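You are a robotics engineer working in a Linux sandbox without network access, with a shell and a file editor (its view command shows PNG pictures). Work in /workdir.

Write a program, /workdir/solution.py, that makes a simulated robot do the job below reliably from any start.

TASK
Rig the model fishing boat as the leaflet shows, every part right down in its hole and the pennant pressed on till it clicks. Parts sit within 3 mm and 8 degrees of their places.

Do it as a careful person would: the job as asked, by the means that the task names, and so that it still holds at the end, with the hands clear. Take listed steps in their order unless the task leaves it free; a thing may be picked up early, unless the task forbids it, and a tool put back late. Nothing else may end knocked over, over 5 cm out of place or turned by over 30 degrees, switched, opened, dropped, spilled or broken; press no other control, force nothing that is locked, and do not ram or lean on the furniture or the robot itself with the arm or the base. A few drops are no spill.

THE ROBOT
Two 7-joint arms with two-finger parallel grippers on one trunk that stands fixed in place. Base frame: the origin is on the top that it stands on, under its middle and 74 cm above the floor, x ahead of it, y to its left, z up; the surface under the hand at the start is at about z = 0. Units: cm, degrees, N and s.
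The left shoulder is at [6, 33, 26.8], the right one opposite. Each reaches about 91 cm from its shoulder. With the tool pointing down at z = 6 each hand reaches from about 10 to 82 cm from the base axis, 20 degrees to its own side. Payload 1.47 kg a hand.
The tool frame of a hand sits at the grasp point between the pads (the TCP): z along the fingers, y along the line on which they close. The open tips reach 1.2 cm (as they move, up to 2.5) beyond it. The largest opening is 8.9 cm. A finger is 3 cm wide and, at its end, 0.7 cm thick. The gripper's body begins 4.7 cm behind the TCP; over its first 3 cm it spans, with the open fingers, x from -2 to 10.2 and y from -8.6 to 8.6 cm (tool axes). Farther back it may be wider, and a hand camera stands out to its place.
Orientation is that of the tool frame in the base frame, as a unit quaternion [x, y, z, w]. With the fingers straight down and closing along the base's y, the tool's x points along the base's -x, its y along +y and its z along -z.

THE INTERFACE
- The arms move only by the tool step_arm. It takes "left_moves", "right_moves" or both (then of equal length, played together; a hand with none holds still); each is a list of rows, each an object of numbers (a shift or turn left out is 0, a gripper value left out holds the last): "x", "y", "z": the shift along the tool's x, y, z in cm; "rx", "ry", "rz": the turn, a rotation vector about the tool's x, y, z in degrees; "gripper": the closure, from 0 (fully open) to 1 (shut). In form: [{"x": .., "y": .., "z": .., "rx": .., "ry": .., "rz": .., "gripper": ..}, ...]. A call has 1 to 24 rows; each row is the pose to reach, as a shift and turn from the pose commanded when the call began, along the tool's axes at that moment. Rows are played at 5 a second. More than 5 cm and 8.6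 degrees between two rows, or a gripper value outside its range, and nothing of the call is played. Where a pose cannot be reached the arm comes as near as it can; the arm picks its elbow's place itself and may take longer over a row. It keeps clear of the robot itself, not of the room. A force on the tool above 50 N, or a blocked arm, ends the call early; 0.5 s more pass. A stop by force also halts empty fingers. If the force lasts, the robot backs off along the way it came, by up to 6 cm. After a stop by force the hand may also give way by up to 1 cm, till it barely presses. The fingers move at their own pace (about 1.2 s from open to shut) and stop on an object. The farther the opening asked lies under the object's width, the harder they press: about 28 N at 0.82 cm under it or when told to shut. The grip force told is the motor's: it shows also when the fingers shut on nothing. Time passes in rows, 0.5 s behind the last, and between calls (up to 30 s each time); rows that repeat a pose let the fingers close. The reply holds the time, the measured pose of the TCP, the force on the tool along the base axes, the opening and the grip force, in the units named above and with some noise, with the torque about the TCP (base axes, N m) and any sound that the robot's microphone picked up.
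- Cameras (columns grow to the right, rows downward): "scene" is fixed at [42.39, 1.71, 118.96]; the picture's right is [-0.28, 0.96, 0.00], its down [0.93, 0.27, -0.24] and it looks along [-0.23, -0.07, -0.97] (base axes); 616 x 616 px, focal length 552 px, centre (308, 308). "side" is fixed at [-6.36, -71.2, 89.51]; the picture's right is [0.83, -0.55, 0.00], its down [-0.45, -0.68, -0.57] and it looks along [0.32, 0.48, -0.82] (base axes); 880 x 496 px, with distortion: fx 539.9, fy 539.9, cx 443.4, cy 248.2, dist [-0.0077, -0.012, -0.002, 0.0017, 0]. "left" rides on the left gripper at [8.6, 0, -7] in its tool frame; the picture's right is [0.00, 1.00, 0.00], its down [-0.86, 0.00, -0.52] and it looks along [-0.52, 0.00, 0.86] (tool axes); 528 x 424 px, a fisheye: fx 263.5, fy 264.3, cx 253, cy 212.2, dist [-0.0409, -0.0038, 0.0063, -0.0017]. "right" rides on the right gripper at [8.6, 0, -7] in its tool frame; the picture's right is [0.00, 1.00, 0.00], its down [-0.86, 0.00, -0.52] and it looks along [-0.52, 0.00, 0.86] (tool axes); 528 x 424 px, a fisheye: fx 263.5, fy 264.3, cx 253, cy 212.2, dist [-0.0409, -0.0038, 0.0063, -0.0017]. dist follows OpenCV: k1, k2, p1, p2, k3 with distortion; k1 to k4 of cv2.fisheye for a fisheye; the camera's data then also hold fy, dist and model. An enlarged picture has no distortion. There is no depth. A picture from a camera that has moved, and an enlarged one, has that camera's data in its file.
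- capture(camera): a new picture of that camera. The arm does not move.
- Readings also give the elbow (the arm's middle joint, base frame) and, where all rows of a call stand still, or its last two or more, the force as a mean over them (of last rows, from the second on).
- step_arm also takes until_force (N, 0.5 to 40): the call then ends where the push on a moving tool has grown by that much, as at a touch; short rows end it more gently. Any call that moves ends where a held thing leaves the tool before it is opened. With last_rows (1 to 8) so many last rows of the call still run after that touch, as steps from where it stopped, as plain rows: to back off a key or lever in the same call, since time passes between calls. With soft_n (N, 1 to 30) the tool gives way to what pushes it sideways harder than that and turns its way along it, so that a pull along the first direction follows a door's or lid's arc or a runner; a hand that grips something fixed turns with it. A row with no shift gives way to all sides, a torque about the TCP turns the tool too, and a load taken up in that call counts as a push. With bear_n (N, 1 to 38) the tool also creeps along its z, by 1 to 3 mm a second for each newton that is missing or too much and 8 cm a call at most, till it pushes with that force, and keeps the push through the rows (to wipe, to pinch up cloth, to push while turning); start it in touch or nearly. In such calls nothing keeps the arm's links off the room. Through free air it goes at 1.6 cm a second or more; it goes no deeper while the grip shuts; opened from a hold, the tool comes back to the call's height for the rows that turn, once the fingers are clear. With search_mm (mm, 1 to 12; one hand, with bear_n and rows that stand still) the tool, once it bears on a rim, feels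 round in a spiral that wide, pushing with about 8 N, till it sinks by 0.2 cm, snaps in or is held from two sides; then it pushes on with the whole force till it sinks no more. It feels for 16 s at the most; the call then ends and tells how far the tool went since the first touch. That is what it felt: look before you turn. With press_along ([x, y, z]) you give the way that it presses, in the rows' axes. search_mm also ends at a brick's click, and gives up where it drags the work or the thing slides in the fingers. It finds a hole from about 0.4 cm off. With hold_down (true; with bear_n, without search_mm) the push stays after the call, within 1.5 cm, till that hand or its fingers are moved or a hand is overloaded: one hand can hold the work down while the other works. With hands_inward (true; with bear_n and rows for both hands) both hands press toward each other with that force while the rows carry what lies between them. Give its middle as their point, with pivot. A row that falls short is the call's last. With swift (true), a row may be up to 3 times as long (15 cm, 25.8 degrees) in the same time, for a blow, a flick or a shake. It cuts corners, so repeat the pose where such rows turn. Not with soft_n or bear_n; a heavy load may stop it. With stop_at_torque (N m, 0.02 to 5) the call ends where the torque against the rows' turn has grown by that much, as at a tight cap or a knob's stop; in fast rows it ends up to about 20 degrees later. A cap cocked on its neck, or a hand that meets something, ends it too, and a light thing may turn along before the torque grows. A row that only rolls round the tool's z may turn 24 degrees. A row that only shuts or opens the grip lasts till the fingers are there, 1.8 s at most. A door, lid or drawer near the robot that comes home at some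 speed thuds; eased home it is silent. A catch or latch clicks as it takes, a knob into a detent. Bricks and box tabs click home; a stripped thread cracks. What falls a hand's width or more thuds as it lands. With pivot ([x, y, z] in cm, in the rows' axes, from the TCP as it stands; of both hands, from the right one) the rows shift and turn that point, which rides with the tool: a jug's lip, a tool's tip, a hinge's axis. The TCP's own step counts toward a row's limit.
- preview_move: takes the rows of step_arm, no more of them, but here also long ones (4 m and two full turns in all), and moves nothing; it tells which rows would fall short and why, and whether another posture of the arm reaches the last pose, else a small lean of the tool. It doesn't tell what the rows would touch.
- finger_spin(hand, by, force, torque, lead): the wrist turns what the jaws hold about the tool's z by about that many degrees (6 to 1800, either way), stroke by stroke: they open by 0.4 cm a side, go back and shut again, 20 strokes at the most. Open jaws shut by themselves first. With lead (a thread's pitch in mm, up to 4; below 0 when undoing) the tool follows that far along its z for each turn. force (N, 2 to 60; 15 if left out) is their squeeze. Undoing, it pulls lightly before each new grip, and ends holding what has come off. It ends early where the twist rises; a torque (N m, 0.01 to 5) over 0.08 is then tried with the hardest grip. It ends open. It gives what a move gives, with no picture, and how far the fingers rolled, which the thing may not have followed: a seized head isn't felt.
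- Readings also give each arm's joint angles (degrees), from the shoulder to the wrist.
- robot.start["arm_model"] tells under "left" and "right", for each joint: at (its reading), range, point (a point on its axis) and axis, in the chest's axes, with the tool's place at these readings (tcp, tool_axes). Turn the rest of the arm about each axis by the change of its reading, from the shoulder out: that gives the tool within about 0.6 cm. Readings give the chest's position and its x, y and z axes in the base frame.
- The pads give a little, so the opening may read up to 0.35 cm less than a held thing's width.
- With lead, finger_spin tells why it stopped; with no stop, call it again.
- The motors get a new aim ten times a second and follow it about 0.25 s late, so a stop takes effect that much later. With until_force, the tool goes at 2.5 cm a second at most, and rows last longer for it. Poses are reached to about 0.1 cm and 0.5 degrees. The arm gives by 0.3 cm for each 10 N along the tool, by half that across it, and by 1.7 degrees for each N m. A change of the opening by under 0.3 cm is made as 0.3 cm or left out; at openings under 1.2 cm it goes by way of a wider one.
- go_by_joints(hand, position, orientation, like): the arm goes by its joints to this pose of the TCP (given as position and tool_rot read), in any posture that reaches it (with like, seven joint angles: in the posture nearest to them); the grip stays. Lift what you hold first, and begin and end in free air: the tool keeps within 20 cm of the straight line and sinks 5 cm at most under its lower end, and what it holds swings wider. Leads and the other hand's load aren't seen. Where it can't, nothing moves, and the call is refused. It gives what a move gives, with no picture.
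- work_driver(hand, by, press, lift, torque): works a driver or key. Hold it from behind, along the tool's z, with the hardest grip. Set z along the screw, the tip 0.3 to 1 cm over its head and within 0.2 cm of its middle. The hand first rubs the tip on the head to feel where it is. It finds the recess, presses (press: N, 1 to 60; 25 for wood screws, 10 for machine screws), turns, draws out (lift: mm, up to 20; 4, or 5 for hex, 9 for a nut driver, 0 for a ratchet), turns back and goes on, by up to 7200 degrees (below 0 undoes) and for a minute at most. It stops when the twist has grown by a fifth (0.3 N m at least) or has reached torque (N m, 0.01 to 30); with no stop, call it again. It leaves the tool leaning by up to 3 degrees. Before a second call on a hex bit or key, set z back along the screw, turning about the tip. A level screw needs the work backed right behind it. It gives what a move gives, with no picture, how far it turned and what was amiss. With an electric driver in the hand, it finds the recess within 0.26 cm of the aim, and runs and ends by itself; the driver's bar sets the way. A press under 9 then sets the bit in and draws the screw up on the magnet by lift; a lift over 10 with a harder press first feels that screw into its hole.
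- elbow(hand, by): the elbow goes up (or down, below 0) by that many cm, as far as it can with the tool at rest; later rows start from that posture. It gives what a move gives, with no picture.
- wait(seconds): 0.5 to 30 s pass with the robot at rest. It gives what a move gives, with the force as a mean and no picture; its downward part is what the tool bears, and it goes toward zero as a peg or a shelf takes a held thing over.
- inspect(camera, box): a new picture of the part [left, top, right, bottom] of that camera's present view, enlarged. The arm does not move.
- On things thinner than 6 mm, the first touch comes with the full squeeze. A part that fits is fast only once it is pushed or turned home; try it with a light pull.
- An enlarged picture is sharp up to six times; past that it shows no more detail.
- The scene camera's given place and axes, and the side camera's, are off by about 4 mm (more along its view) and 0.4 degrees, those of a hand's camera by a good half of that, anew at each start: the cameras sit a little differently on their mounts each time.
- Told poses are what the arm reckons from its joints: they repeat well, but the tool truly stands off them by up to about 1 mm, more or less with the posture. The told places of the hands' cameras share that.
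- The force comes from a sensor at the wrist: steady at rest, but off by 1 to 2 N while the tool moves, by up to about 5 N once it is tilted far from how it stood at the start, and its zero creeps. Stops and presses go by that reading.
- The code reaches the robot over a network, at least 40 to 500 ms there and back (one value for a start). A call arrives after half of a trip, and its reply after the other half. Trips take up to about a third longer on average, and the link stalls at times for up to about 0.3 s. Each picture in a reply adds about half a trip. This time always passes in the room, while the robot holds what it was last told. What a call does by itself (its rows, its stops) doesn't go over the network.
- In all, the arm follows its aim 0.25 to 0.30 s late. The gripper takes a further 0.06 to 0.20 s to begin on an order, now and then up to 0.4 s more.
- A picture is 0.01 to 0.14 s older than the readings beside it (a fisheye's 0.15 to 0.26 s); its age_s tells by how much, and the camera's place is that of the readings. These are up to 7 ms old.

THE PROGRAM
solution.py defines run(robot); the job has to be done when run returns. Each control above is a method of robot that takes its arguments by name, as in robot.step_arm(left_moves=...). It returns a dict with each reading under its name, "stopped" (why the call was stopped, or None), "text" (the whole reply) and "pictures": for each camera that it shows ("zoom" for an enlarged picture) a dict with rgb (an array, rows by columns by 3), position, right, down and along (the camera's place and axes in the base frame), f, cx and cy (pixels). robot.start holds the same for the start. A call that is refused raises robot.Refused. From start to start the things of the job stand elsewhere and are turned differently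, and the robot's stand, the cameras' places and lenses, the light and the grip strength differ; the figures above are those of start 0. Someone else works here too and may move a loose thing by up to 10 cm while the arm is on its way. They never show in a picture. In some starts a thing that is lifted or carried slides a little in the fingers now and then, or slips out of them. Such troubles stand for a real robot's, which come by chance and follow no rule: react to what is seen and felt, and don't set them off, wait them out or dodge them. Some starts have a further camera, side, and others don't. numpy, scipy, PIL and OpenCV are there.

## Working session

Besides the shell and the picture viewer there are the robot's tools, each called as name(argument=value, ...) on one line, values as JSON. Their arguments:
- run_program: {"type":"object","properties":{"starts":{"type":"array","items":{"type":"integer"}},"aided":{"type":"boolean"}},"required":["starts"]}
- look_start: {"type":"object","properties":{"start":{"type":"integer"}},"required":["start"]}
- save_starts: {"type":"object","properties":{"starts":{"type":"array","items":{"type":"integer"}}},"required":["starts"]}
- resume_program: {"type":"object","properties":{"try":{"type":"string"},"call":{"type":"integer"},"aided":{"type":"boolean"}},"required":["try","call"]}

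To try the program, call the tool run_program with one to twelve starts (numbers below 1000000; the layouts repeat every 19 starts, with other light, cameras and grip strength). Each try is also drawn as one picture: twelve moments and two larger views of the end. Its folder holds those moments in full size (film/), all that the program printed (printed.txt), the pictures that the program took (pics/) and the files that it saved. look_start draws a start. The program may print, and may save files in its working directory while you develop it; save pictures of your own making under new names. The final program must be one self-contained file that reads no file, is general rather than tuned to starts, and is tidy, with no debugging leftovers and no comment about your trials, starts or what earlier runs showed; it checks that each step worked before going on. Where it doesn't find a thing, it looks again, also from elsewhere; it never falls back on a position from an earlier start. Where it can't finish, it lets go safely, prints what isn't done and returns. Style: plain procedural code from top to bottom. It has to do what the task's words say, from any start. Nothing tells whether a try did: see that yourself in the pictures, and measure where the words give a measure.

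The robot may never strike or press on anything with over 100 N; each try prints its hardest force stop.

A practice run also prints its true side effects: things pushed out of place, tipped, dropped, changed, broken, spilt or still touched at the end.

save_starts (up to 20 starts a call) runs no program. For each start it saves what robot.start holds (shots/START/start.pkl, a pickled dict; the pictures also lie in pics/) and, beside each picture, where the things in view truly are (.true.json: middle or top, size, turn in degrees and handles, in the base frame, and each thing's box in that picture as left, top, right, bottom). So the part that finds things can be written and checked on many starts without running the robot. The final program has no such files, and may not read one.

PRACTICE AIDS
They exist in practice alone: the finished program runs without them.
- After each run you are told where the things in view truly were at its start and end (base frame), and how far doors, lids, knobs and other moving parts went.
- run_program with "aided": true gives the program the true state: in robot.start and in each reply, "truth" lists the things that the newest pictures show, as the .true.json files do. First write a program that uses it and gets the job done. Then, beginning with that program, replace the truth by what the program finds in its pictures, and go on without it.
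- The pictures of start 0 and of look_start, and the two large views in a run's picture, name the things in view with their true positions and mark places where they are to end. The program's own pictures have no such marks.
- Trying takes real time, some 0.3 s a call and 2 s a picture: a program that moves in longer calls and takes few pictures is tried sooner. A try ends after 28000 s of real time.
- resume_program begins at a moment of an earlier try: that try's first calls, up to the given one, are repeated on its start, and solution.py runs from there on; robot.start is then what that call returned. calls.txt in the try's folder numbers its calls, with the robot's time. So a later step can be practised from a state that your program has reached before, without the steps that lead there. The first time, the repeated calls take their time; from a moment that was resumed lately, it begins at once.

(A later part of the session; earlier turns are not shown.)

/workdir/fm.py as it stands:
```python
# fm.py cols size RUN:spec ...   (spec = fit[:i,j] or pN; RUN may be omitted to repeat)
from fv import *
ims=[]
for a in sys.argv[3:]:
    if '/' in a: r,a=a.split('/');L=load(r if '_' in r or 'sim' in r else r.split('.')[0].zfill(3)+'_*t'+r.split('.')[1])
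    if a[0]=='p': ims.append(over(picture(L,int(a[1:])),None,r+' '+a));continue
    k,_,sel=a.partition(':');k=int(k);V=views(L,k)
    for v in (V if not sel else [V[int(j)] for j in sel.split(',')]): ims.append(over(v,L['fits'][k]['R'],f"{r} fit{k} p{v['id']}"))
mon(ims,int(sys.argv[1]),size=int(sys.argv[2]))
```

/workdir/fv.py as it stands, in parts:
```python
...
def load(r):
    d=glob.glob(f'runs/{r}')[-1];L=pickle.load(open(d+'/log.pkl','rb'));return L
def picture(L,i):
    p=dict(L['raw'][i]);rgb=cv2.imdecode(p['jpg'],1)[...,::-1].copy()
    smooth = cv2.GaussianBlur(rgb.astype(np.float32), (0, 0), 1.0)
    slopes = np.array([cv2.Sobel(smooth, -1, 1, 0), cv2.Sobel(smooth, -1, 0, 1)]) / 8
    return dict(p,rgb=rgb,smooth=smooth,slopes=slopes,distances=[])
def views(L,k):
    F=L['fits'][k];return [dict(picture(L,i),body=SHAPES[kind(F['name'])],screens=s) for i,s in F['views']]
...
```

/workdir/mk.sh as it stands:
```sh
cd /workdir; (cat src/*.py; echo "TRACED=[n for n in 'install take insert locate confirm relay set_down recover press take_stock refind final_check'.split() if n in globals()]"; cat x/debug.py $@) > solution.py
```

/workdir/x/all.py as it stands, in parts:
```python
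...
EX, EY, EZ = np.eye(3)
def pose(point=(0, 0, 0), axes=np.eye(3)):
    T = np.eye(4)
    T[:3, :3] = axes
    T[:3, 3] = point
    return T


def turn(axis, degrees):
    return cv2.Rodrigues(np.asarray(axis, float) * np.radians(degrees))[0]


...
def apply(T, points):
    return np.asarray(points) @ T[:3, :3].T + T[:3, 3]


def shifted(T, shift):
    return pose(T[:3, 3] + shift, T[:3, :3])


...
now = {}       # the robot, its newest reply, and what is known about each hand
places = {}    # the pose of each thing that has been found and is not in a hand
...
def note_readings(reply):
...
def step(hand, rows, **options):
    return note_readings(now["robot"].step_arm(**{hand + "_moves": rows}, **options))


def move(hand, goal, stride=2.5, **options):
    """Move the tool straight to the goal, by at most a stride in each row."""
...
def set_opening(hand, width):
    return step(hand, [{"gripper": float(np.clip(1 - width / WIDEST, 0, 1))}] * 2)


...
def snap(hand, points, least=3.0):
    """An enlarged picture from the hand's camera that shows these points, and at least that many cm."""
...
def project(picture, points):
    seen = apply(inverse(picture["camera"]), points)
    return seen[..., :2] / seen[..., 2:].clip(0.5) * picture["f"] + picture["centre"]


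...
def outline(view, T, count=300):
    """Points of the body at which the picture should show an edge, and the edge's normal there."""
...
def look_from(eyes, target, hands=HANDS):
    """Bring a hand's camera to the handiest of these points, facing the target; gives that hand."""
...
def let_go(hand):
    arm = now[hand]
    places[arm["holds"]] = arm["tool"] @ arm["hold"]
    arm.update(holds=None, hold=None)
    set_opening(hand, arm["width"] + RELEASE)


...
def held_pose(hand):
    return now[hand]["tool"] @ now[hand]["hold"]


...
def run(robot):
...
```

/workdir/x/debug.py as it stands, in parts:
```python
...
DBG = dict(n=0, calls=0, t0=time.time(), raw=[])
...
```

View /workdir/runs/017_start4/film.png

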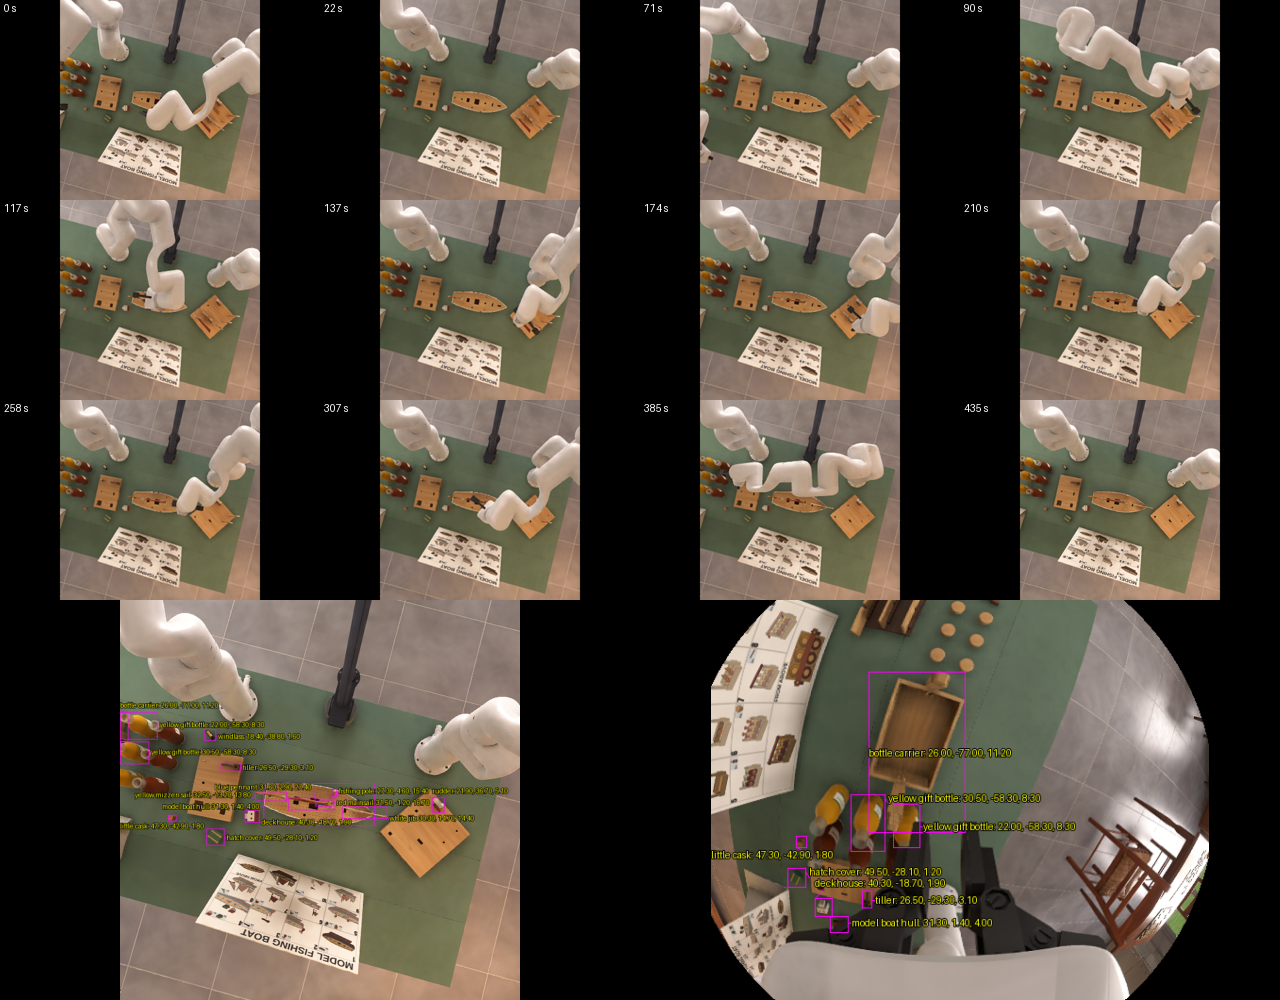

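```bash
cd /workdir && for s in 4 1; do grep -v '^$' runs/017_start$s/printed.txt | sed -n '/install pennant/,$p' | tail -n +12 | cut -c1-260; done; grep -v '^$' runs/017_start7/printed.txt | sed -n '/install pennant/,$p' | head -12 | cut -c1-200
```

```text
> insert left [485s]
  #218 t396 go_b l [38.7, -12.45, 41.81] F[0.3, -0.3, 0.4] M[0.08, 0.05, 0.0] w1.3   
  #219 t398 go_b l [31.17, 3.88, 35.36] F[0.0, -0.2, 0.0] M[0.03, -0.02, 0.02] w1.3   
  fit68 mainsail p[84] sup 0.75 d [-0.14  0.02 -0.  ] r [ 0.1 -0.1  0.2]
  fit69 pennant p[85] sup 0.87 d [0.04 0.08 0.05] r [ 0.2  0.1 -0.3]
  fit70 pennant p[85] sup 0.88 d [0.01 0.08 0.08] r [ 0.3  0.2 -0.3]
  #222 t402 step l [31.06, 3.75, 31.95] F[-0.2, -0.2, 0.3] M[0.02, -0.03, 0.01] w1.3 {'until_force': 6}  
  fit71 mainsail p[84, 86] sup 0.77 d [-0.01  0.01  0.  ] r [ 0.1 -0.  -0. ]
  fit72 pennant p[86] sup 0.88 d [-0.01 -0.    0.02] r [0.2 0.  0. ]
  fit73 pennant p[86] sup 0.87 d [-0.04 -0.    0.04] r [0.3 0.1 0. ]
  #224 t404 step l [31.03, 3.78, 30.72] F[0.2, 0.0, 0.3] M[-0.02, 0.02, 0.03] w1.3 {'until_force': 6}  
  #225 t405 step l [30.98, 3.68, 30.93] F[0.2, 0.0, 0.5] M[-0.01, 0.02, 0.02] w1.3 {'until_force': 6}  
  #226 t409 step l [31.05, 3.68, 29.57] F[0.0, 0.1, 0.8] M[0.01, -0.02, 0.01] w1.3 {'until_force': 4} stopped in row 18 (left hand): the force on the tool changed by as muc 
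   off [-0.05 -0.09  0.25] [-0.18 -0.39 -0.12]
  #227 t411 step l [30.95, 3.7, 29.58] F[0.0, -0.2, 1.3] M[0.03, -0.01, 0.02] w1.3 {'until_force': 10} stopped in row 7 (left hand): the force on the tool changed by as much 
   off [-0.02  0.01  0.26] [-0.18 -0.39 -0.12]
  fit74 pennant p[87] sup 0.88 d [-0.01 -0.    0.01] r [ 0.1  0.  -0. ]
  fit75 pennant p[87] sup 0.90 d [-0.03 -0.    0.03] r [ 0.1  0.  -0. ]
  #229 t416 step l [31.17, 3.64, 29.1] F[0.0, -0.2, 16.7] M[0.11, 0.02, 0.01] w1.3 {'until_force': 20}  
   off [-0.12 -0.22 -0.23] [-0.46 -0.4  -0.04]
  fit76 pennant p[88] sup 0.71 d [-0.1 -0.  -0.1] r [ 0.1 -0.2 -1.7]
  fit77 pennant p[88] sup 0.88 d [ 0.08  0.   -0.38] r [ 0.3  0.7 -1.7]
  #231 t420 step l [31.18, 3.59, 27.76] F[-0.4, -0.7, 22.2] M[0.06, 0.11, 0.09] w1.22 {'until_force': 35}  
   off [-0.22 -0.22 -1.19] [-0.62 -0.81  1.65]
  fit78 pennant p[89] sup 0.43 d [ 0.01 -0.07 -0.01] r [-0.2 -0.   1.3]
  fit79 pennant p[89] sup 0.48 d [-0.08 -0.06 -0.81] r [-0.5  0.3  0.8]
  #233 t424 step l [31.1, 3.6, 27.8] F[0.0, -0.5, 0.1] M[0.06, 0.0, 0.02] w2.12   
  #235 t427 step l [31.03, 2.13, 32.52] F[0.0, -0.6, 0.1] M[0.07, -0.01, 0.01] w2.12 {'until_force': 20}  
  fit80 pennant p[90, 91] sup 0.78 d [-0.01  0.16  1.26] r [-0.5  0.2  0.6]
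  #237 t431 step l [31.08, 0.82, 36.76] F[-0.1, -0.4, -0.1] M[0.05, -0.02, 0.01] w2.12 {'until_force': 20}  
  #238 t433 go_b l [49.87, 38.83, 40.76] F[-0.2, -0.5, 0.3] M[0.07, -0.03, 0.0] w2.12   
  #239 t435 go_b l [24.67, 77.61, 44.65] F[-0.5, -0.7, 0.6] M[0.09, -0.09, 0.0] w2.12   
END 550s 
> insert left [501s]
  #201 t398 go_b l [32.01, 27.5, 35.46] F[0.4, 0.0, 0.4] M[0.02, 0.06, 0.0] w1.27   
  fit71 mainsail p[87] sup 0.76 d [-0.02  0.18 -0.01] r [-0.   0.1  1.2]
  fit72 pennant p[88] sup 0.88 d [0.04 0.01 0.04] r [-0.   0.2 -0.2]
  fit73 pennant p[88] sup 0.89 d [0.03 0.01 0.05] r [-0.   0.2 -0.2]
  #204 t402 step l [32.06, 27.48, 32.14] F[0.3, 0.0, 0.6] M[0.01, 0.06, 0.02] w1.27 {'until_force': 6}  
  fit74 mainsail p[87, 89] sup 0.78 d [-0.01  0.   -0.03] r [ 0.  -0.  -1.1]
  fit75 pennant p[89] sup 0.93 d [-0.  0.  0.] r [-0.  0. -0.]
  fit76 pennant p[89] sup 0.93 d [-0.01  0.    0.01] r [-0.   0.1 -0. ]
  #206 t405 step l [32.07, 27.58, 30.73] F[0.4, -0.2, 0.3] M[0.03, 0.07, 0.02] w1.27 {'until_force': 6}  
  #207 t406 step l [31.95, 27.61, 31.02] F[0.4, 0.0, -0.1] M[0.01, 0.05, 0.02] w1.27 {'until_force': 6}  
  #208 t406 step l [32.07, 27.59, 30.93] F[0.0, 0.2, -0.1] M[-0.02, -0.01, -0.01] w1.27 {'until_force': 6}  
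  #209 t407 step l [31.96, 27.72, 31.12] F[0.1, 0.0, 0.0] M[0.01, 0.01, 0.0] w1.27 {'until_force': 6}  
  #210 t408 step l [31.99, 27.58, 30.86] F[0.3, -0.1, 0.3] M[0.01, 0.04, 0.02] w1.27 {'until_force': 6}  
  #211 t413 step l [32.02, 27.58, 29.53] F[-0.1, 0.2, 1.2] M[-0.03, -0.03, -0.01] w1.27 {'until_force': 4} stopped in row 18 (left hand): the force on the tool changed by as muc 
   off [-0.01 -0.04  0.1 ] [ 0.05 -0.03  0.17]
  #212 t415 step l [32.15, 27.48, 29.48] F[0.0, 0.1, 11.0] M[0.05, -0.02, 0.02] w1.27 {'until_force': 10}  
   off [ 0.11 -0.18  0.06] [-0.15 -0.59  0.16]
  fit77 pennant p[90] sup 0.92 d [ 0. -0.  0.] r [-0.   0.   0.1]
  fit78 pennant p[90] sup 0.91 d [-0.   -0.    0.01] r [-0.1  0.1  0.1]
  #214 t419 step l [32.23, 27.5, 29.01] F[0.6, 0.6, 18.6] M[0.08, 0.0, 0.01] w1.27 {'until_force': 20}  
   off [ 0.21 -0.19 -0.42] [-0.36 -1.18  0.08]
  fit79 pennant p[91] sup 0.83 d [-0.1   0.01 -0.12] r [ 0.3 -0.  -0. ]
  fit80 pennant p[91] sup 0.89 d [ 0.11  0.01 -0.35] r [ 0.8 -0.9  0.2]
  #216 t423 step l [32.32, 27.46, 28.3] F[0.4, 1.2, 23.5] M[0.09, -0.01, 0.0] w1.27 {'until_force': 35}  
   off [ 0.16 -0.26 -1.03] [-0.09 -1.51  0.07]
  fit81 pennant p[92] sup 0.49 d [-0.05  0.01 -0.05] r [-0.1 -0.2  0.1]
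  fit82 pennant p[92] sup 0.86 d [ 0.2   0.   -0.74] r [0.3 2.  0.1]
  #218 t426 step l [32.31, 27.47, 28.3] F[0.3, 0.6, 0.2] M[-0.07, 0.04, -0.02] w2.16   
  #220 t430 step l [30.44, 27.15, 32.39] F[0.2, 0.2, -0.1] M[-0.03, 0.02, 0.0] w2.16 {'until_force': 20}  
  fit83 pennant p[93, 94] sup 0.90 d [-0.13 -0.02  0.3 ] r [-0.2  2.6  0.2]
  #222 t434 step l [29.24, 26.74, 36.77] F[0.4, 0.3, 0.3] M[-0.04, 0.08, 0.0] w2.16 {'until_force': 20}  
  #223 t436 go_b l [39.75, 47.34, 40.26] F[-0.4, 0.6, 0.3] M[-0.09, -0.07, -0.02] w2.16   
  #224 t438 go_b l [24.74, 77.5, 44.67] F[-0.1, 0.2, 0.4] M[-0.03, -0.02, 0.0] w2.16   
END 563s 
> install pennant [836s]
  PLAN pennant left 1.3 lean 30 33 w 1.29 tcp [-0.49  0.    3.15] x [ 0.87 -0.    0.5 ] to [21.43  9.68 25.95]
> take pennant [837s]
  #338 t659 step l [22.07, 3.76, 28.62] F[0.0, 0.1, 0.0] M[-0.01, 0.0, 0.0] w3.08   
  #339 t661 go_b l [22.81, -8.23, 26.26] F[-0.2, -0.1, 0.2] M[0.03, -0.04, 0.01] w3.08   
  #340 t664 go_b l [23.9, -29.18, 9.39] F[-0.6, -0.1, 0.1] M[0.08, -0.1, 0.06] w3.08   
  fit127 pennant p[143] sup 0.91 d [ 0.12  0.01 -0.01] r [ 0.8  0.6 -0.1]
  #342 t668 step l [24.28, -31.53, 5.56] F[-0.6, -0.5, 0.6] M[0.1, -0.15, 0.07] w3.08 {'until_force': 6} stopped in row 10 (left hand): the force on the tool changed by as muc 
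Trying again: the left hand was stopped in row 10 (left hand): the force on the tool changed by as much as was asked; the commanded pose now lies on the row's line, as far along as the tool got
  #343 t671 step l [24.05, -29.34, 9.5] F[-0.6, -0.3, 0.0] M[0.09, -0.11, 0.05] w3.08 {'until_force': 20}  
  PLAN pennant left 1.3 lean 29 33 w 1.29 tcp [-0.49  0.    3.15] x [ 0.87 -0.    0.5 ] to [21.43  9.68 25.95]
> take pennant [849s]
```

```bash
cd /workdir && python3 fm.py 4 420 17.4/71 77 79 80 17.7/127 17.1/38 && cat fv.py
```

```text
from dev import *
import sys
def load(r):
    d=glob.glob(f'runs/{r}')[-1];L=pickle.load(open(d+'/log.pkl','rb'));return L
def picture(L,i):
    p=dict(L['raw'][i]);rgb=cv2.imdecode(p['jpg'],1)[...,::-1].copy()
    smooth = cv2.GaussianBlur(rgb.astype(np.float32), (0, 0), 1.0)
    slopes = np.array([cv2.Sobel(smooth, -1, 1, 0), cv2.Sobel(smooth, -1, 0, 1)]) / 8
    return dict(p,rgb=rgb,smooth=smooth,slopes=slopes,distances=[])
def views(L,k):
    F=L['fits'][k];return [dict(picture(L,i),body=SHAPES[kind(F['name'])],screens=s) for i,s in F['views']]
def over(v,T,tag='',z=2):
    im=cv2.resize(v['rgb'],None,fx=z,fy=z,interpolation=cv2.INTER_CUBIC)
    if T is not None:
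      for u in project(v,apply(T,outline(v,T,200)[0])): cv2.circle(im,tuple(np.round(u*z+(z-1)/2).astype(int).tolist()),2,(0,255,255),-1)
    cv2.putText(im,tag,(6,36),0,1.2,(255,255,0),3);return im
def state(L,call):
    k=max(c for c in L['states'] if c<=call);P,N=pickle.loads(L['states'][k]);places.clear();places.update(P);now.clear();now.update(N,refusals=[])
if __name__=='__main__':
    L=load(sys.argv[1]);ims=[]
    for a in sys.argv[4:]:
        if a[0]=='p': ims.append(over(picture(L,int(a[1:])),None,a));continue
        k,_,sel=a.partition(':');k=int(k);V=views(L,k)
        for v in (V if not sel else [V[int(j)] for j in sel.split(',')]): ims.append(over(v,L['fits'][k]['R'],f"fit{k} p{v['id']}"))
    mon(ims,int(sys.argv[2]),size=int(sys.argv[3]))
```

View /workdir/v/a.png

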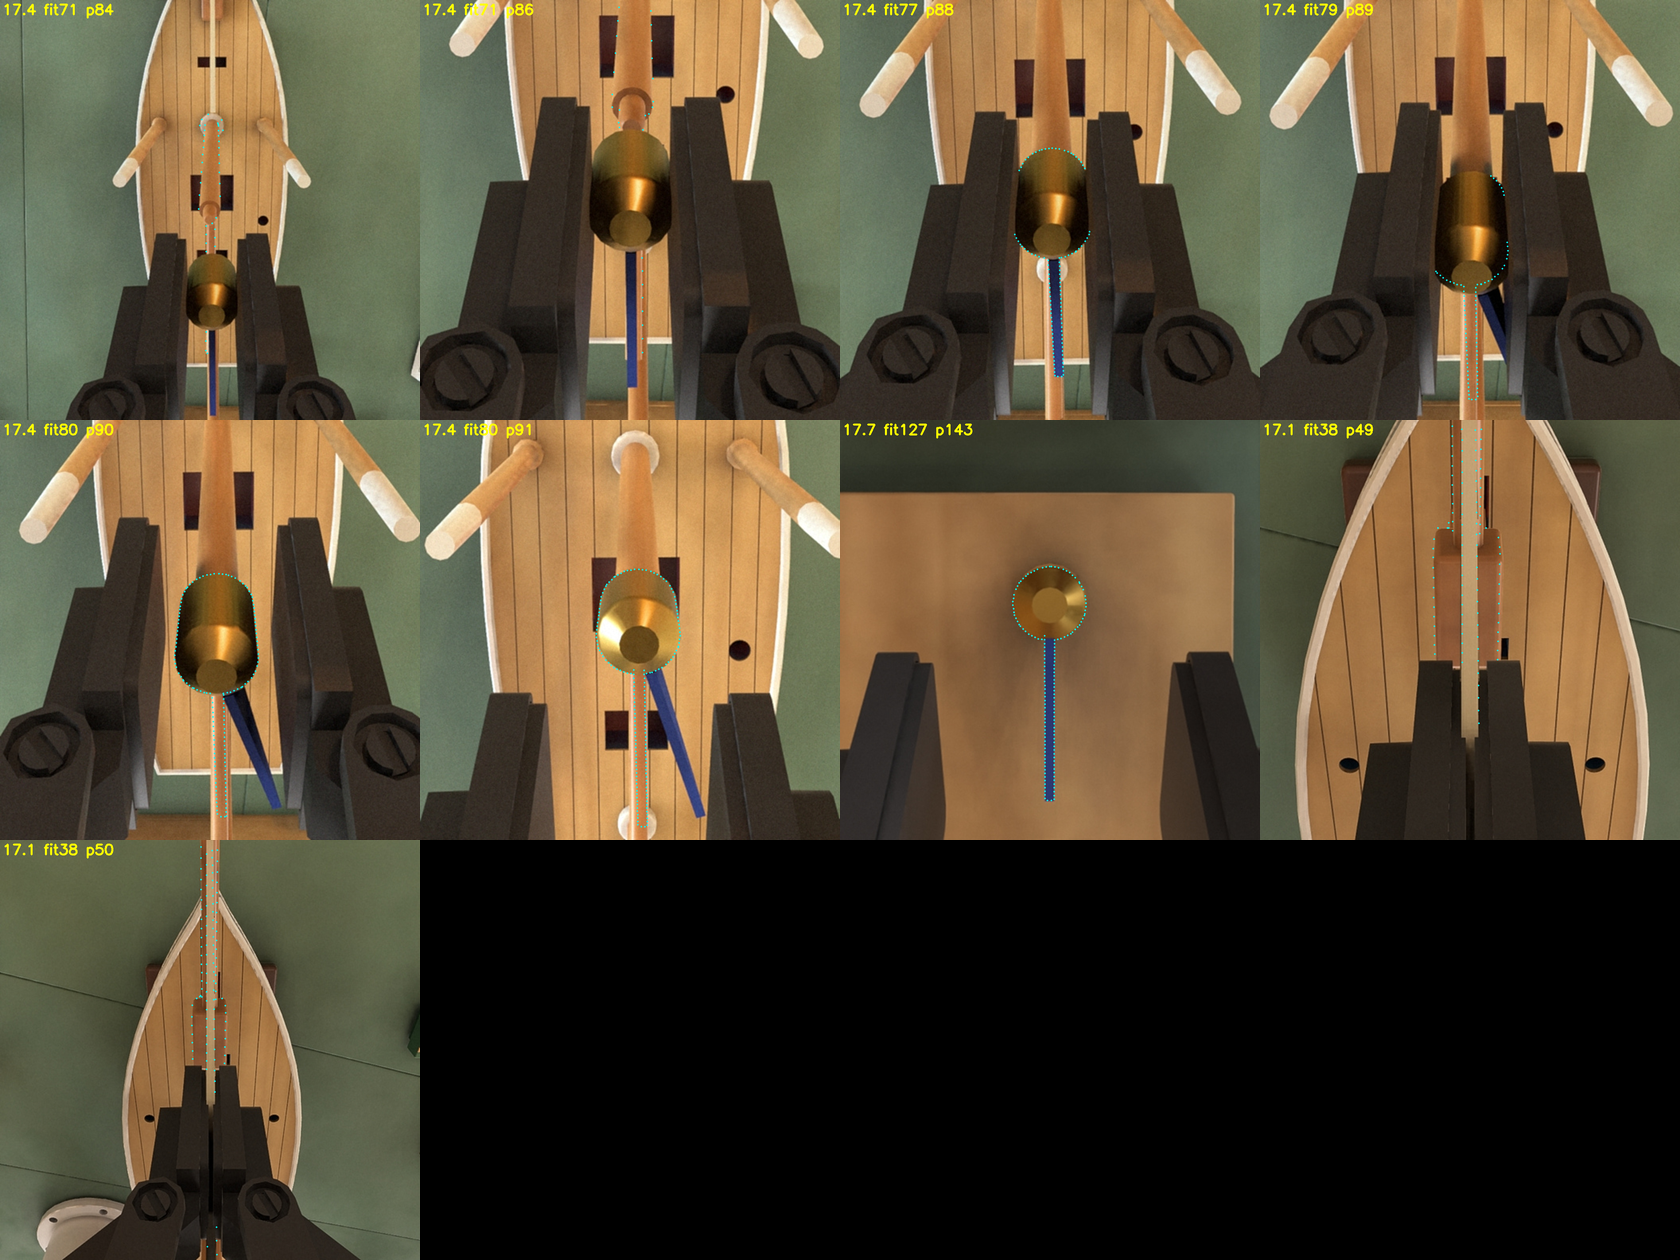

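```bash
cd /workdir && cat x/exp3.py; sed -n 222,234p runs/017_start4/calls.txt | cut -c1-200; ls runs/017_start4 start0 start0/pics
```

```text
np.set_printoptions(precision=2, suppress=True, linewidth=200)
def run(robot):
    now.update(robot=robot, left=dict(holds=None), right=dict(holds=None)); note_readings(robot.start)
    h = HAND; T0 = now[h]["tool"].copy()
    def P(): return now[h]["tool"][:3, 3] - T0[:3, 3]
    for d in OFFS:
        for i in range(6):
            move(h, shifted(T0, np.r_[d, -.15 * (i % 2)]))
            if np.linalg.norm(P()[:2] - d) < .035: break
        s = f"{P()}"
        for z in (-.45, -.6, -.8, -1.2):
            r = step(h, [dict(z=float((P()[2] - z if z == -.45 else z0 - z) * (i + 1) / 3)) for i in range(3)]); z0 = z
            s += f" | {P()} F{now[h]['force']}"
            if now[h]["force"][2] > 9: break
        print(s)
        step(h, [dict(z=float((z0 - .1) * (i + 1) / 6)) for i in range(6)])
    print("\n" * 3000)
222 401.8 s step_arm
223 402.1 s inspect
224 404.4 s step_arm
225 405.2 s step_arm
226 409.4 s step_arm
227 411.4 s step_arm
228 411.8 s inspect
229 415.6 s step_arm
230 415.9 s inspect
231 420.5 s step_arm
232 420.9 s inspect
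233 423.7 s step_arm
234 424.0 s inspect
runs/017_start4:
calls.txt
film
film.png
log.pkl
pics
printed.txt
solution.py

start0:
pics

start0/pics:
000_left.json
000_left.png
000_right.json
000_right.png
000_scene.json
000_scene.png
000_side.json
000_side.png
```

```bash
cd /workdir && cat > x/res.py <<'E'
def restore(robot, run, call):
    L = pickle.load(open(f"/workdir/runs/{run}/log.pkl", "rb"))
    P, N = pickle.loads(L["states"][max(c for c in L["states"] if c <= call)])
    places.update(P); now.update(N, refusals=[], robot=robot)
    robot.start = dict(pickle.load(open(f"/workdir/shots/{run.split('start')[1]}/start.pkl", "rb")), **{k: v for k, v in robot.start.items() if k != "pictures"})
    note_readings(robot.start); DBG["calls"] = call
E
cat > x/exp4.py <<'E'
def _run(robot):
    restore(robot, "017_start4", 225); h = "left"; arm = now[h]
    P = held_pose(h); top = P[:3, 3] - 1.0 * EZ
    eyes = [top + 24 * turn(EZ, a) @ P[:3, 1] * (1, 1, 0) + 1 * EZ for a in (-20, 0, 20, 160, 180, 200)]
    globals()["park"] = lambda hand: None
    look_from(eyes, top, ["right"])
    def side(): snap("right", top, 6)
    side()
    def say(r): print("   TEXT", [l for l in r["text"].split("\n") if not l.startswith(("left_", "right_", "chest", "clock"))], [k for k in r if not k.startswith(("left_", "right_"))])
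    say(move(h, shifted(arm["tool"], -2 * EZ), 0.1, until_force=4)); side()
    let_go(h); side()
    move(h, shifted(arm["tool"], 3 * EZ)); set_opening(h, 0)
    move(h, pose(P[:3, 3] + 3.8 * EZ, P[:3, :3] @ turn(EX, 180))); side()
    say(move(h, shifted(arm["tool"], -2 * EZ), 0.1, until_force=2)); side()
    for i in range(12):
        r = step(h, [dict(z=0.13), dict(z=0.13)]); say(r)
        if i % 3 == 2: side()
        if now[h]["force"][2] > 40: break
    step(h, [dict(z=-1), dict(z=-2.5)]); side()
E
sh mk.sh x/res.py x/exp4.py
```

```text
(no output)
```

resume_program(try="017_start4", call=225)

```text
start 4: the program ran to its end; ended at 440 s after 31 calls; force stops 0; side effects: none; picture: runs/018_start4/film.png
truly, at the start (base frame, cm): model boat hull middle [31.3, 1.4, 4.0], turned 95.0 degrees; red mainsail middle [37.7, 30.3, 11.1], turned -124.0 degrees; white jib middle [33.5, 34.0, 8.8], turned -124.0 degrees; yellow mizzen sail middle [27.2, 34.6, 8.2], turned -124.0 degrees; fishing pole middle [27.9, 45.3, 9.8], turned -124.0 degrees; fishing pole middle [32.5, 42.2, 9.8], turned -124.0 degrees; deckhouse middle [40.3, -18.7, 1.9], turned 13.0 degrees; hatch cover middle [49.5, -28.1, 1.2], turned -20.0 degrees; windlass middle [18.4, -38.8, 1.6], turned -35.0 degrees; little cask middle [47.3, -42.9, 1.8], turned 36.0 degrees; rudder middle [21.9, 36.6, 5.1], turned -124.0 degrees; tiller middle [26.5, -29.3, 3.1], turned -86.0 degrees; blue pennant middle [27.0, -36.3, 3.4], turned -86.0 degrees; brown gift bottle middle [39.0, -49.5, 8.3], turned -76.0 degrees; yellow gift bottle middle [39.0, -58.3, 8.3], turned -76.0 degrees; leaflet middle [63.5, 0.9, 13.3], turned -92.0 degrees
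truly, at the end (base frame, cm): model boat hull middle [31.3, 1.4, 4.0], turned 95.0 degrees; red mainsail middle [31.5, -1.2, 16.7], turned 95.0 degrees; white jib middle [30.3, 14.7, 14.4], turned 95.0 degrees; yellow mizzen sail middle [32.5, -13.2, 13.8], turned 95.0 degrees; fishing pole middle [34.8, 5.2, 15.4], turned 3.0 degrees; fishing pole middle [27.3, 4.6, 15.4], turned 93.0 degrees; deckhouse middle [40.3, -18.7, 1.9], turned 13.0 degrees; hatch cover middle [49.5, -28.1, 1.2], turned -20.0 degrees; windlass middle [18.4, -38.8, 1.6], turned -35.0 degrees; little cask middle [47.3, -42.9, 1.8], turned 36.0 degrees; rudder middle [21.9, 36.7, 5.1], turned -124.0 degrees; tiller middle [26.5, -29.3, 3.1], turned -86.0 degrees; blue pennant middle [31.0, 2.8, 27.4], turned 94.0 degrees; leaflet middle [63.5, 0.9, 13.3], turned -92.0 degrees; fittings rack middle [33.7, -32.3, 1.7], turned -86.0 degrees; sail rack middle [31.1, 35.9, 1.2], turned -124.0 degrees
```

```bash
cd /workdir && grep -v '^$' runs/018_start4/printed.txt | cut -c1-330 | awk '/TEXT/{if($0==last)next; last=$0}{print}'; python3 fm.py 5 340 18.4/p0 p1 p2 p3 p4 p5 p6 p7 p8
```

```text
  #226 t408 go_b r [50.44, -46.05, 39.13] F[-0.6, -0.6, -0.1] M[0.07, -0.04, -0.08] w1.58   
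  #227 t410 go_b r [43.67, -4.61, 31.53] F[-0.9, -2.5, 0.2] M[0.05, 0.03, -0.4] w1.58   
  #229 t414 step l [30.97, 3.59, 29.57] F[0.1, -0.1, 0.6] M[0.07, 0.01, 0.03] w1.3 {'until_force': 4} stopped in row 18 (left hand): the force on the tool changed by as muc 
   TEXT ["left joints allow a turn about the tool's z of: [320.0, -70.0]", "stopped in row 18 (left hand): the force on the tool changed by as much as was asked; the commanded pose now lies on the row's line, as far along as the tool got"] ['stopped', 'text', 'clock', "left joints allow a turn about the tool's z of", 'chest posi
  #231 t416 step l [30.99, 3.69, 29.56] F[0.2, -0.3, 0.4] M[0.03, 0.02, 0.02] w2.2   
  #233 t418 step l [30.97, 3.71, 32.57] F[0.0, -0.2, 0.3] M[0.02, -0.01, 0.01] w2.2   
  #234 t419 step l [30.96, 3.7, 32.55] F[0.1, -0.2, 0.3] M[0.01, 0.0, 0.02] w0.0   
  #235 t420 step l [30.91, 4.25, 31.79] F[-0.4, -0.5, 0.4] M[0.07, -0.04, 0.02] w0.0   
  #237 t423 step l [30.92, 4.21, 30.99] F[0.1, -0.3, 1.1] M[0.05, 0.01, 0.02] w0.0 {'until_force': 2} stopped in row 10 (left hand): the force on the tool changed by as muc 
   TEXT ["left joints allow a turn about the tool's z of: [320.0, -80.0]", "stopped in row 10 (left hand): the force on the tool changed by as much as was asked; the commanded pose now lies on the row's line, as far along as the tool got"] ['stopped', 'text', 'clock', "left joints allow a turn about the tool's z of", 'chest posi
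  #239 t425 step l [30.94, 4.21, 30.98] F[0.1, -0.2, 3.0] M[0.04, 0.01, 0.02] w0.0   
   TEXT ["left joints allow a turn about the tool's z of: [320.0, -80.0]"] ['stopped', 'text', 'clock', "left joints allow a turn about the tool's z of", 'chest position', 'chest axes', 'pictures']
  #240 t426 step l [30.96, 4.2, 30.98] F[0.1, -0.1, 4.8] M[0.04, 0.01, 0.02] w0.0   
  #241 t427 step l [30.98, 4.23, 30.96] F[0.1, -0.3, 8.3] M[0.07, 0.01, 0.02] w0.0   
  #243 t429 step l [31.0, 4.15, 30.95] F[0.3, -0.2, 10.0] M[0.08, 0.04, 0.02] w0.0   
  #244 t430 step l [31.01, 4.15, 30.94] F[0.2, -0.2, 11.7] M[0.07, 0.02, 0.02] w0.0   
  #245 t431 step l [31.04, 4.14, 30.94] F[0.1, -0.2, 13.6] M[0.07, 0.01, 0.02] w0.0   
  #247 t432 step l [31.1, 4.17, 30.92] F[-0.1, -0.3, 16.8] M[0.06, 0.0, 0.02] w0.0   
  #248 t433 step l [31.1, 4.08, 30.93] F[0.0, -0.1, 18.7] M[0.05, 0.01, 0.02] w0.0   
  #249 t434 step l [31.11, 4.13, 30.81] F[-0.3, 0.0, 18.7] M[0.06, 0.01, 0.02] w0.0   
   TEXT ["left joints allow a turn about the tool's z of: [320.0, -80.0]", 'heard: snap'] ['stopped', 'text', 'clock', "left joints allow a turn about the tool's z of", 'chest position', 'chest axes', 'heard', 'pictures']
  #251 t436 step l [31.09, 4.13, 30.81] F[-0.1, 0.0, 20.2] M[0.07, 0.03, 0.02] w0.0   
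   TEXT ["left joints allow a turn about the tool's z of: [320.0, -80.0]"] ['stopped', 'text', 'clock', "left joints allow a turn about the tool's z of", 'chest position', 'chest axes', 'pictures']
  #252 t437 step l [31.12, 4.09, 30.8] F[-0.2, 0.0, 23.8] M[0.06, 0.02, 0.02] w0.0   
  #253 t438 step l [31.18, 4.06, 30.81] F[-0.2, 0.0, 25.8] M[0.09, 0.05, 0.02] w0.0   
  #255 t439 step l [30.93, 4.22, 31.95] F[-0.3, -0.1, 0.2] M[0.01, -0.04, 0.0] w0.0   
END 449s 
```

View /workdir/v/a.png

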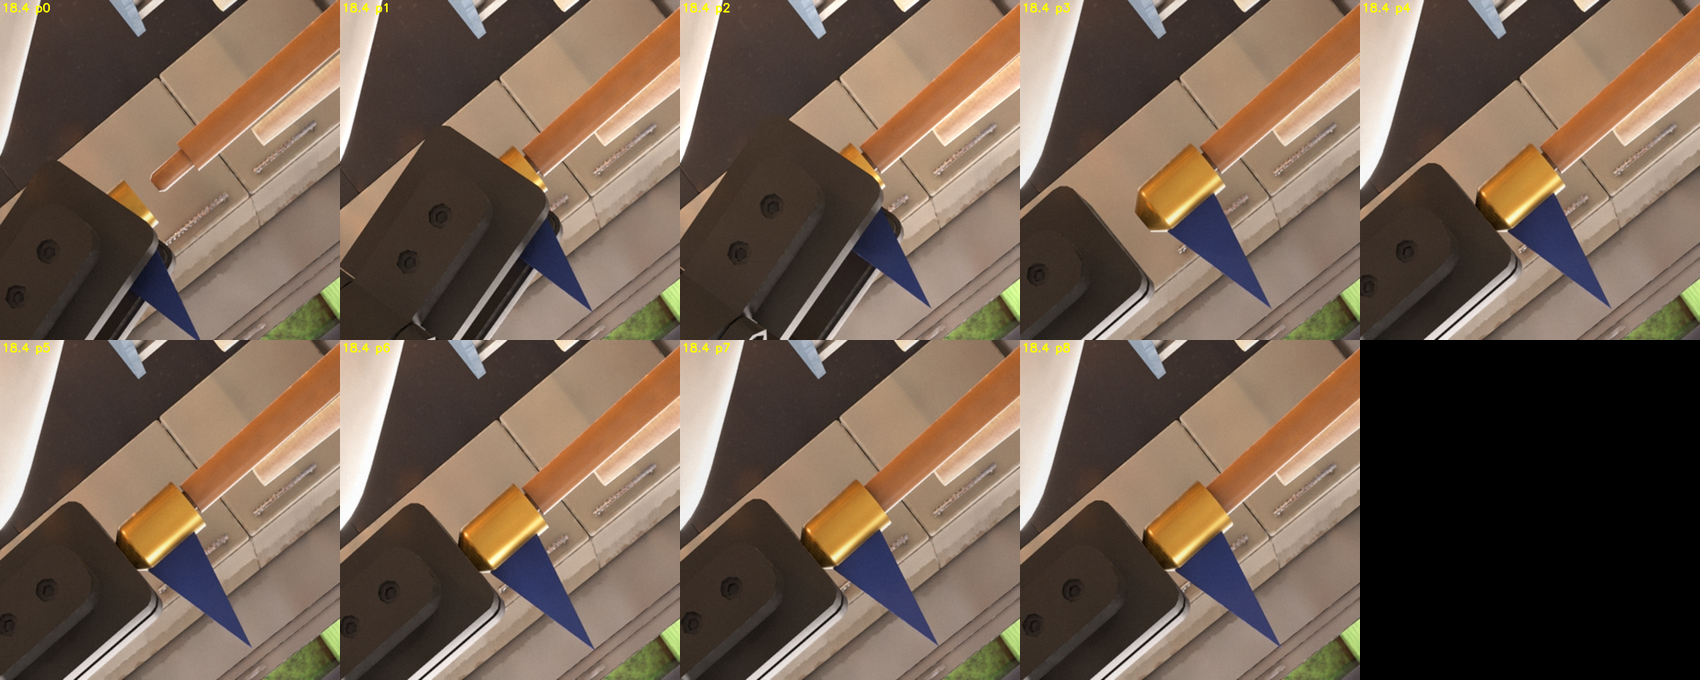

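```bash
cd /workdir; grep -v '^$' runs/017_start7/printed.txt | sed -n '/fit87 /,/fit99 /p;/fit114 /,/fit120/p' | cut -c1-150 | sed 's/M\[[^]]*\]//'; cat > fz.py <<'E'
# fz.py cols size half RUN/fitA,fitB ... : overlay several fits on their last common picture, cropped round the origin of the last fit
from fv import *
ims=[];half=float(sys.argv[3])
for a in sys.argv[4:]:
    if '/' in a: r,a=a.split('/');L=load(r.split('.')[0].zfill(3)+'_*t'+r.split('.')[1])
    ks=[int(k) for k in a.split(',')];i=max(set.intersection(*[{i for i,_ in L['fits'][k]['views']} for k in ks]))
    p=picture(L,i);o=L['fits'][ks[-1]]['R'][:3,3]-(0,0,1.5);c=project(p,o);h=half*p['f']/np.linalg.norm(o-p['camera'][:3,3]);z=450/h
    im=cv2.warpAffine(p['rgb'],np.array([[z,0,450-z*c[0]],[0,z,450-z*c[1]]]),(900,900),flags=cv2.INTER_CUBIC)
    for k,col in zip(ks,((0,255,0),(0,255,255),(255,0,255))):
        v=[v for v in views(L,k) if v['id']==i][0];T=L['fits'][k]['R']
        for u in project(v,apply(T,outline(v,T,400)[0])):cv2.circle(im,tuple(np.round((u-c)*z+450).astype(int).tolist()),2,col,-1)
    cv2.putText(im,f"{r} {a} p{i} {h/half:.0f}px/cm",(6,36),0,1.2,(255,255,0),3);ims.append(im)
mon(ims,int(sys.argv[1]),size=int(sys.argv[2]))
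E
python3 fz.py 3 500 1.6 17.7/90,91 96,97 117,118 17.1/5,6 23,24 17.4/23,24
```

```text
  fit87 hull p[102] sup 0.84 d [ 0.27  0.27 -0.01] r [ 0.  -0.   0.4]
  fit88 pole 2 p[103, 104] sup 0.90 d [0.06 0.1  0.04] r [-0.1  0.  -0.4]
  fit89 pole 2 p[103, 104] sup 0.89 d [ 0.18  0.1  -0.03] r [ 0.  -0.3 -0.9]
  #241 t491 step l [23.35, 5.9, 45.69] F[0.3, 0.3, -0.2]  w0.68 {'until_force': 6}  
  #242 t500 step l [23.35, 5.87, 24.85] F[0.4, 0.1, 0.0]  w0.68 {'until_force': 6}  
  fit90 hull p[102, 105] sup 0.87 d [-0.   -0.   -0.02] r [0.  0.  0.1]
  fit91 pole 2 p[105, 106] sup 0.79 d [ 0.01 -0.   -0.  ] r [ 0.1 -0.  -0.1]
  fit92 pole 2 p[105, 106] sup 0.80 d [ 0.07 -0.   -0.04] r [ 0.2 -0.2 -0.4]
  #246 t506 step l [23.28, 5.8, 23.49] F[0.3, 0.1, -0.1]  w0.68 {'until_force': 6}  
  #247 t507 step l [23.25, 5.95, 23.77] F[0.3, 0.3, -0.3]  w0.68 {'until_force': 6}  
  #248 t508 step l [23.16, 5.91, 23.58] F[0.5, 0.2, 0.0]  w0.68 {'until_force': 6}  
  #249 t510 step l [23.27, 5.86, 23.81] F[0.3, 0.2, -0.1]  w0.68 {'until_force': 6}  
  #250 t511 step l [23.14, 5.91, 23.61] F[0.3, 0.1, -0.1]  w0.68 {'until_force': 6}  
  #251 t512 step l [23.17, 5.87, 23.41] F[0.2, 0.2, 0.4]  w0.68 {'until_force': 4} stopped in row 4 (left hand): the force on the t
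   off [-0.04  0.    1.88] [-0.17 -0.15 -0.24]
  #252 t514 step l [23.24, 5.94, 24.85] F[0.3, 0.2, -0.4]  w0.68 {'until_force': 6}  
  fit93 hull p[102, 108] sup 0.83 d [-0.   -0.   -0.07] r [0.  0.  0.1]
  fit94 pole 2 p[108, 109] sup 0.79 d [ 0.    0.01 -0.  ] r [-0.   0.  -0.1]
  fit95 pole 2 p[108, 109] sup 0.79 d [ 0.04  0.   -0.03] r [ 0.1 -0.1 -0.4]
  #256 t519 step l [23.35, 5.85, 23.46] F[0.0, 0.1, 0.1]  w0.68 {'until_force': 6}  
  #257 t521 step l [23.35, 5.9, 23.78] F[0.4, 0.0, -0.1]  w0.68 {'until_force': 6}  
  #258 t522 step l [23.33, 6.0, 23.61] F[0.4, 0.1, -0.1]  w0.68 {'until_force': 6}  
  #259 t523 step l [23.31, 5.93, 23.79] F[0.4, 0.2, -0.3]  w0.68 {'until_force': 6}  
  #260 t525 step l [23.26, 5.92, 23.44] F[0.2, 0.3, 0.5]  w0.68 {'until_force': 4} stopped in row 6 (left hand): the force on the t
   off [-0.06 -0.    1.92] [-0.19  0.39 -0.3 ]
  #261 t526 step l [23.25, 5.9, 24.84] F[0.3, -0.2, -0.1]  w0.68 {'until_force': 6}  
  fit96 hull p[102, 111] sup 0.87 d [0.   0.   0.04] r [0. 0. 0.]
  fit97 pole 2 p[111, 112] sup 0.76 d [ 0.01  0.   -0.01] r [ 0.  -0.  -0.1]
  fit98 pole 2 p[111, 112] sup 0.77 d [ 0.06  0.   -0.04] r [ 0.1 -0.2 -0.2]
  #265 t532 step l [23.45, 5.96, 23.47] F[0.1, 0.1, 0.0]  w0.68 {'until_force': 6}  
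  #266 t533 step l [23.2, 6.04, 23.77] F[0.4, 0.1, 0.0]  w0.68 {'until_force': 6}  
  #267 t534 step l [23.28, 6.17, 23.56] F[0.3, -0.1, 0.0]  w0.68 {'until_force': 6}  
  #268 t535 step l [23.2, 6.04, 23.76] F[0.3, -0.1, -0.1]  w0.68 {'until_force': 6}  
  #269 t536 step l [23.32, 6.06, 23.56] F[0.4, 0.1, 0.1]  w0.68 {'until_force': 6}  
  #270 t538 step l [23.34, 6.04, 23.44] F[0.1, 0.2, 0.6]  w0.68 {'until_force': 4} stopped in row 4 (left hand): the force on the 
   off [0.21 0.05 1.93] [-0.23 -0.16 -0.25]
  #271 t540 step l [23.27, 5.83, 24.79] F[0.2, 0.0, -0.1]  w0.68 {'until_force': 6}  
  fit99 hull p[102, 114] sup 0.85 d [ 0.01 -0.    0.03] r [0.  0.  0.1]
  fit114 hull p[129] sup 0.85 d [-0.22 -0.07  0.04] r [ 0.  -0.  -0.4]
  fit115 pole 2 p[130, 131] sup 0.89 d [ 0.01 -0.   -0.01] r [-0.  -0.  -0.2]
  fit116 pole 2 p[130, 131] sup 0.88 d [ 0.09 -0.   -0.06] r [ 0.1 -0.2 -0.4]
  #315 t607 step l [23.06, 5.68, 45.21] F[0.1, -0.1, 0.0]  w0.68 {'until_force': 6}  
  #316 t616 step l [22.98, 5.65, 24.56] F[0.1, -0.1, 0.1]  w0.68 {'until_force': 6}  
  fit117 hull p[129, 132] sup 0.86 d [ 0.04 -0.06  0.11] r [-0.  -0.   0.3]
  fit118 pole 2 p[132, 133] sup 0.76 d [ 0.01 -0.    0.  ] r [ 0. -0. -0.]
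  fit119 pole 2 p[132, 133] sup 0.77 d [ 0.03 -0.   -0.01] r [ 0.1 -0.1 -0.2]
  #320 t622 step l [23.06, 5.69, 22.98] F[0.4, -0.2, -0.1]  w0.68 {'until_force': 6}  
  #321 t623 step l [23.18, 5.7, 23.62] F[0.0, -0.5, 0.1]  w0.68 {'until_force': 6}  
  #322 t624 step l [23.17, 5.69, 23.38] F[0.1, -0.2, 0.0]  w0.68 {'until_force': 6}  
  #323 t625 step l [23.11, 5.7, 23.56] F[0.0, -0.3, -0.1]  w0.68 {'until_force': 6}  
  #324 t630 step l [23.15, 5.69, 21.63] F[0.0, -0.1, 0.8]  w0.68 {'until_force': 4} stopped in row 22 (left hand): the force on the
   off [-0.03  0.01  0.25] [ 0.18  0.56 -0.02]
  #325 t633 step l [23.14, 5.72, 21.63] F[0.3, -0.3, 0.6]  w0.68 {'until_force': 10} stopped in row 7 (left hand): the force on the 
   off [0.   0.01 0.25] [0.05 0.45 0.06]
  fit120 pole 2 p[135, 136] sup 0.87 d [-0.    0.   -0.02] r [ 0.1 -0.4 -0.1]
```

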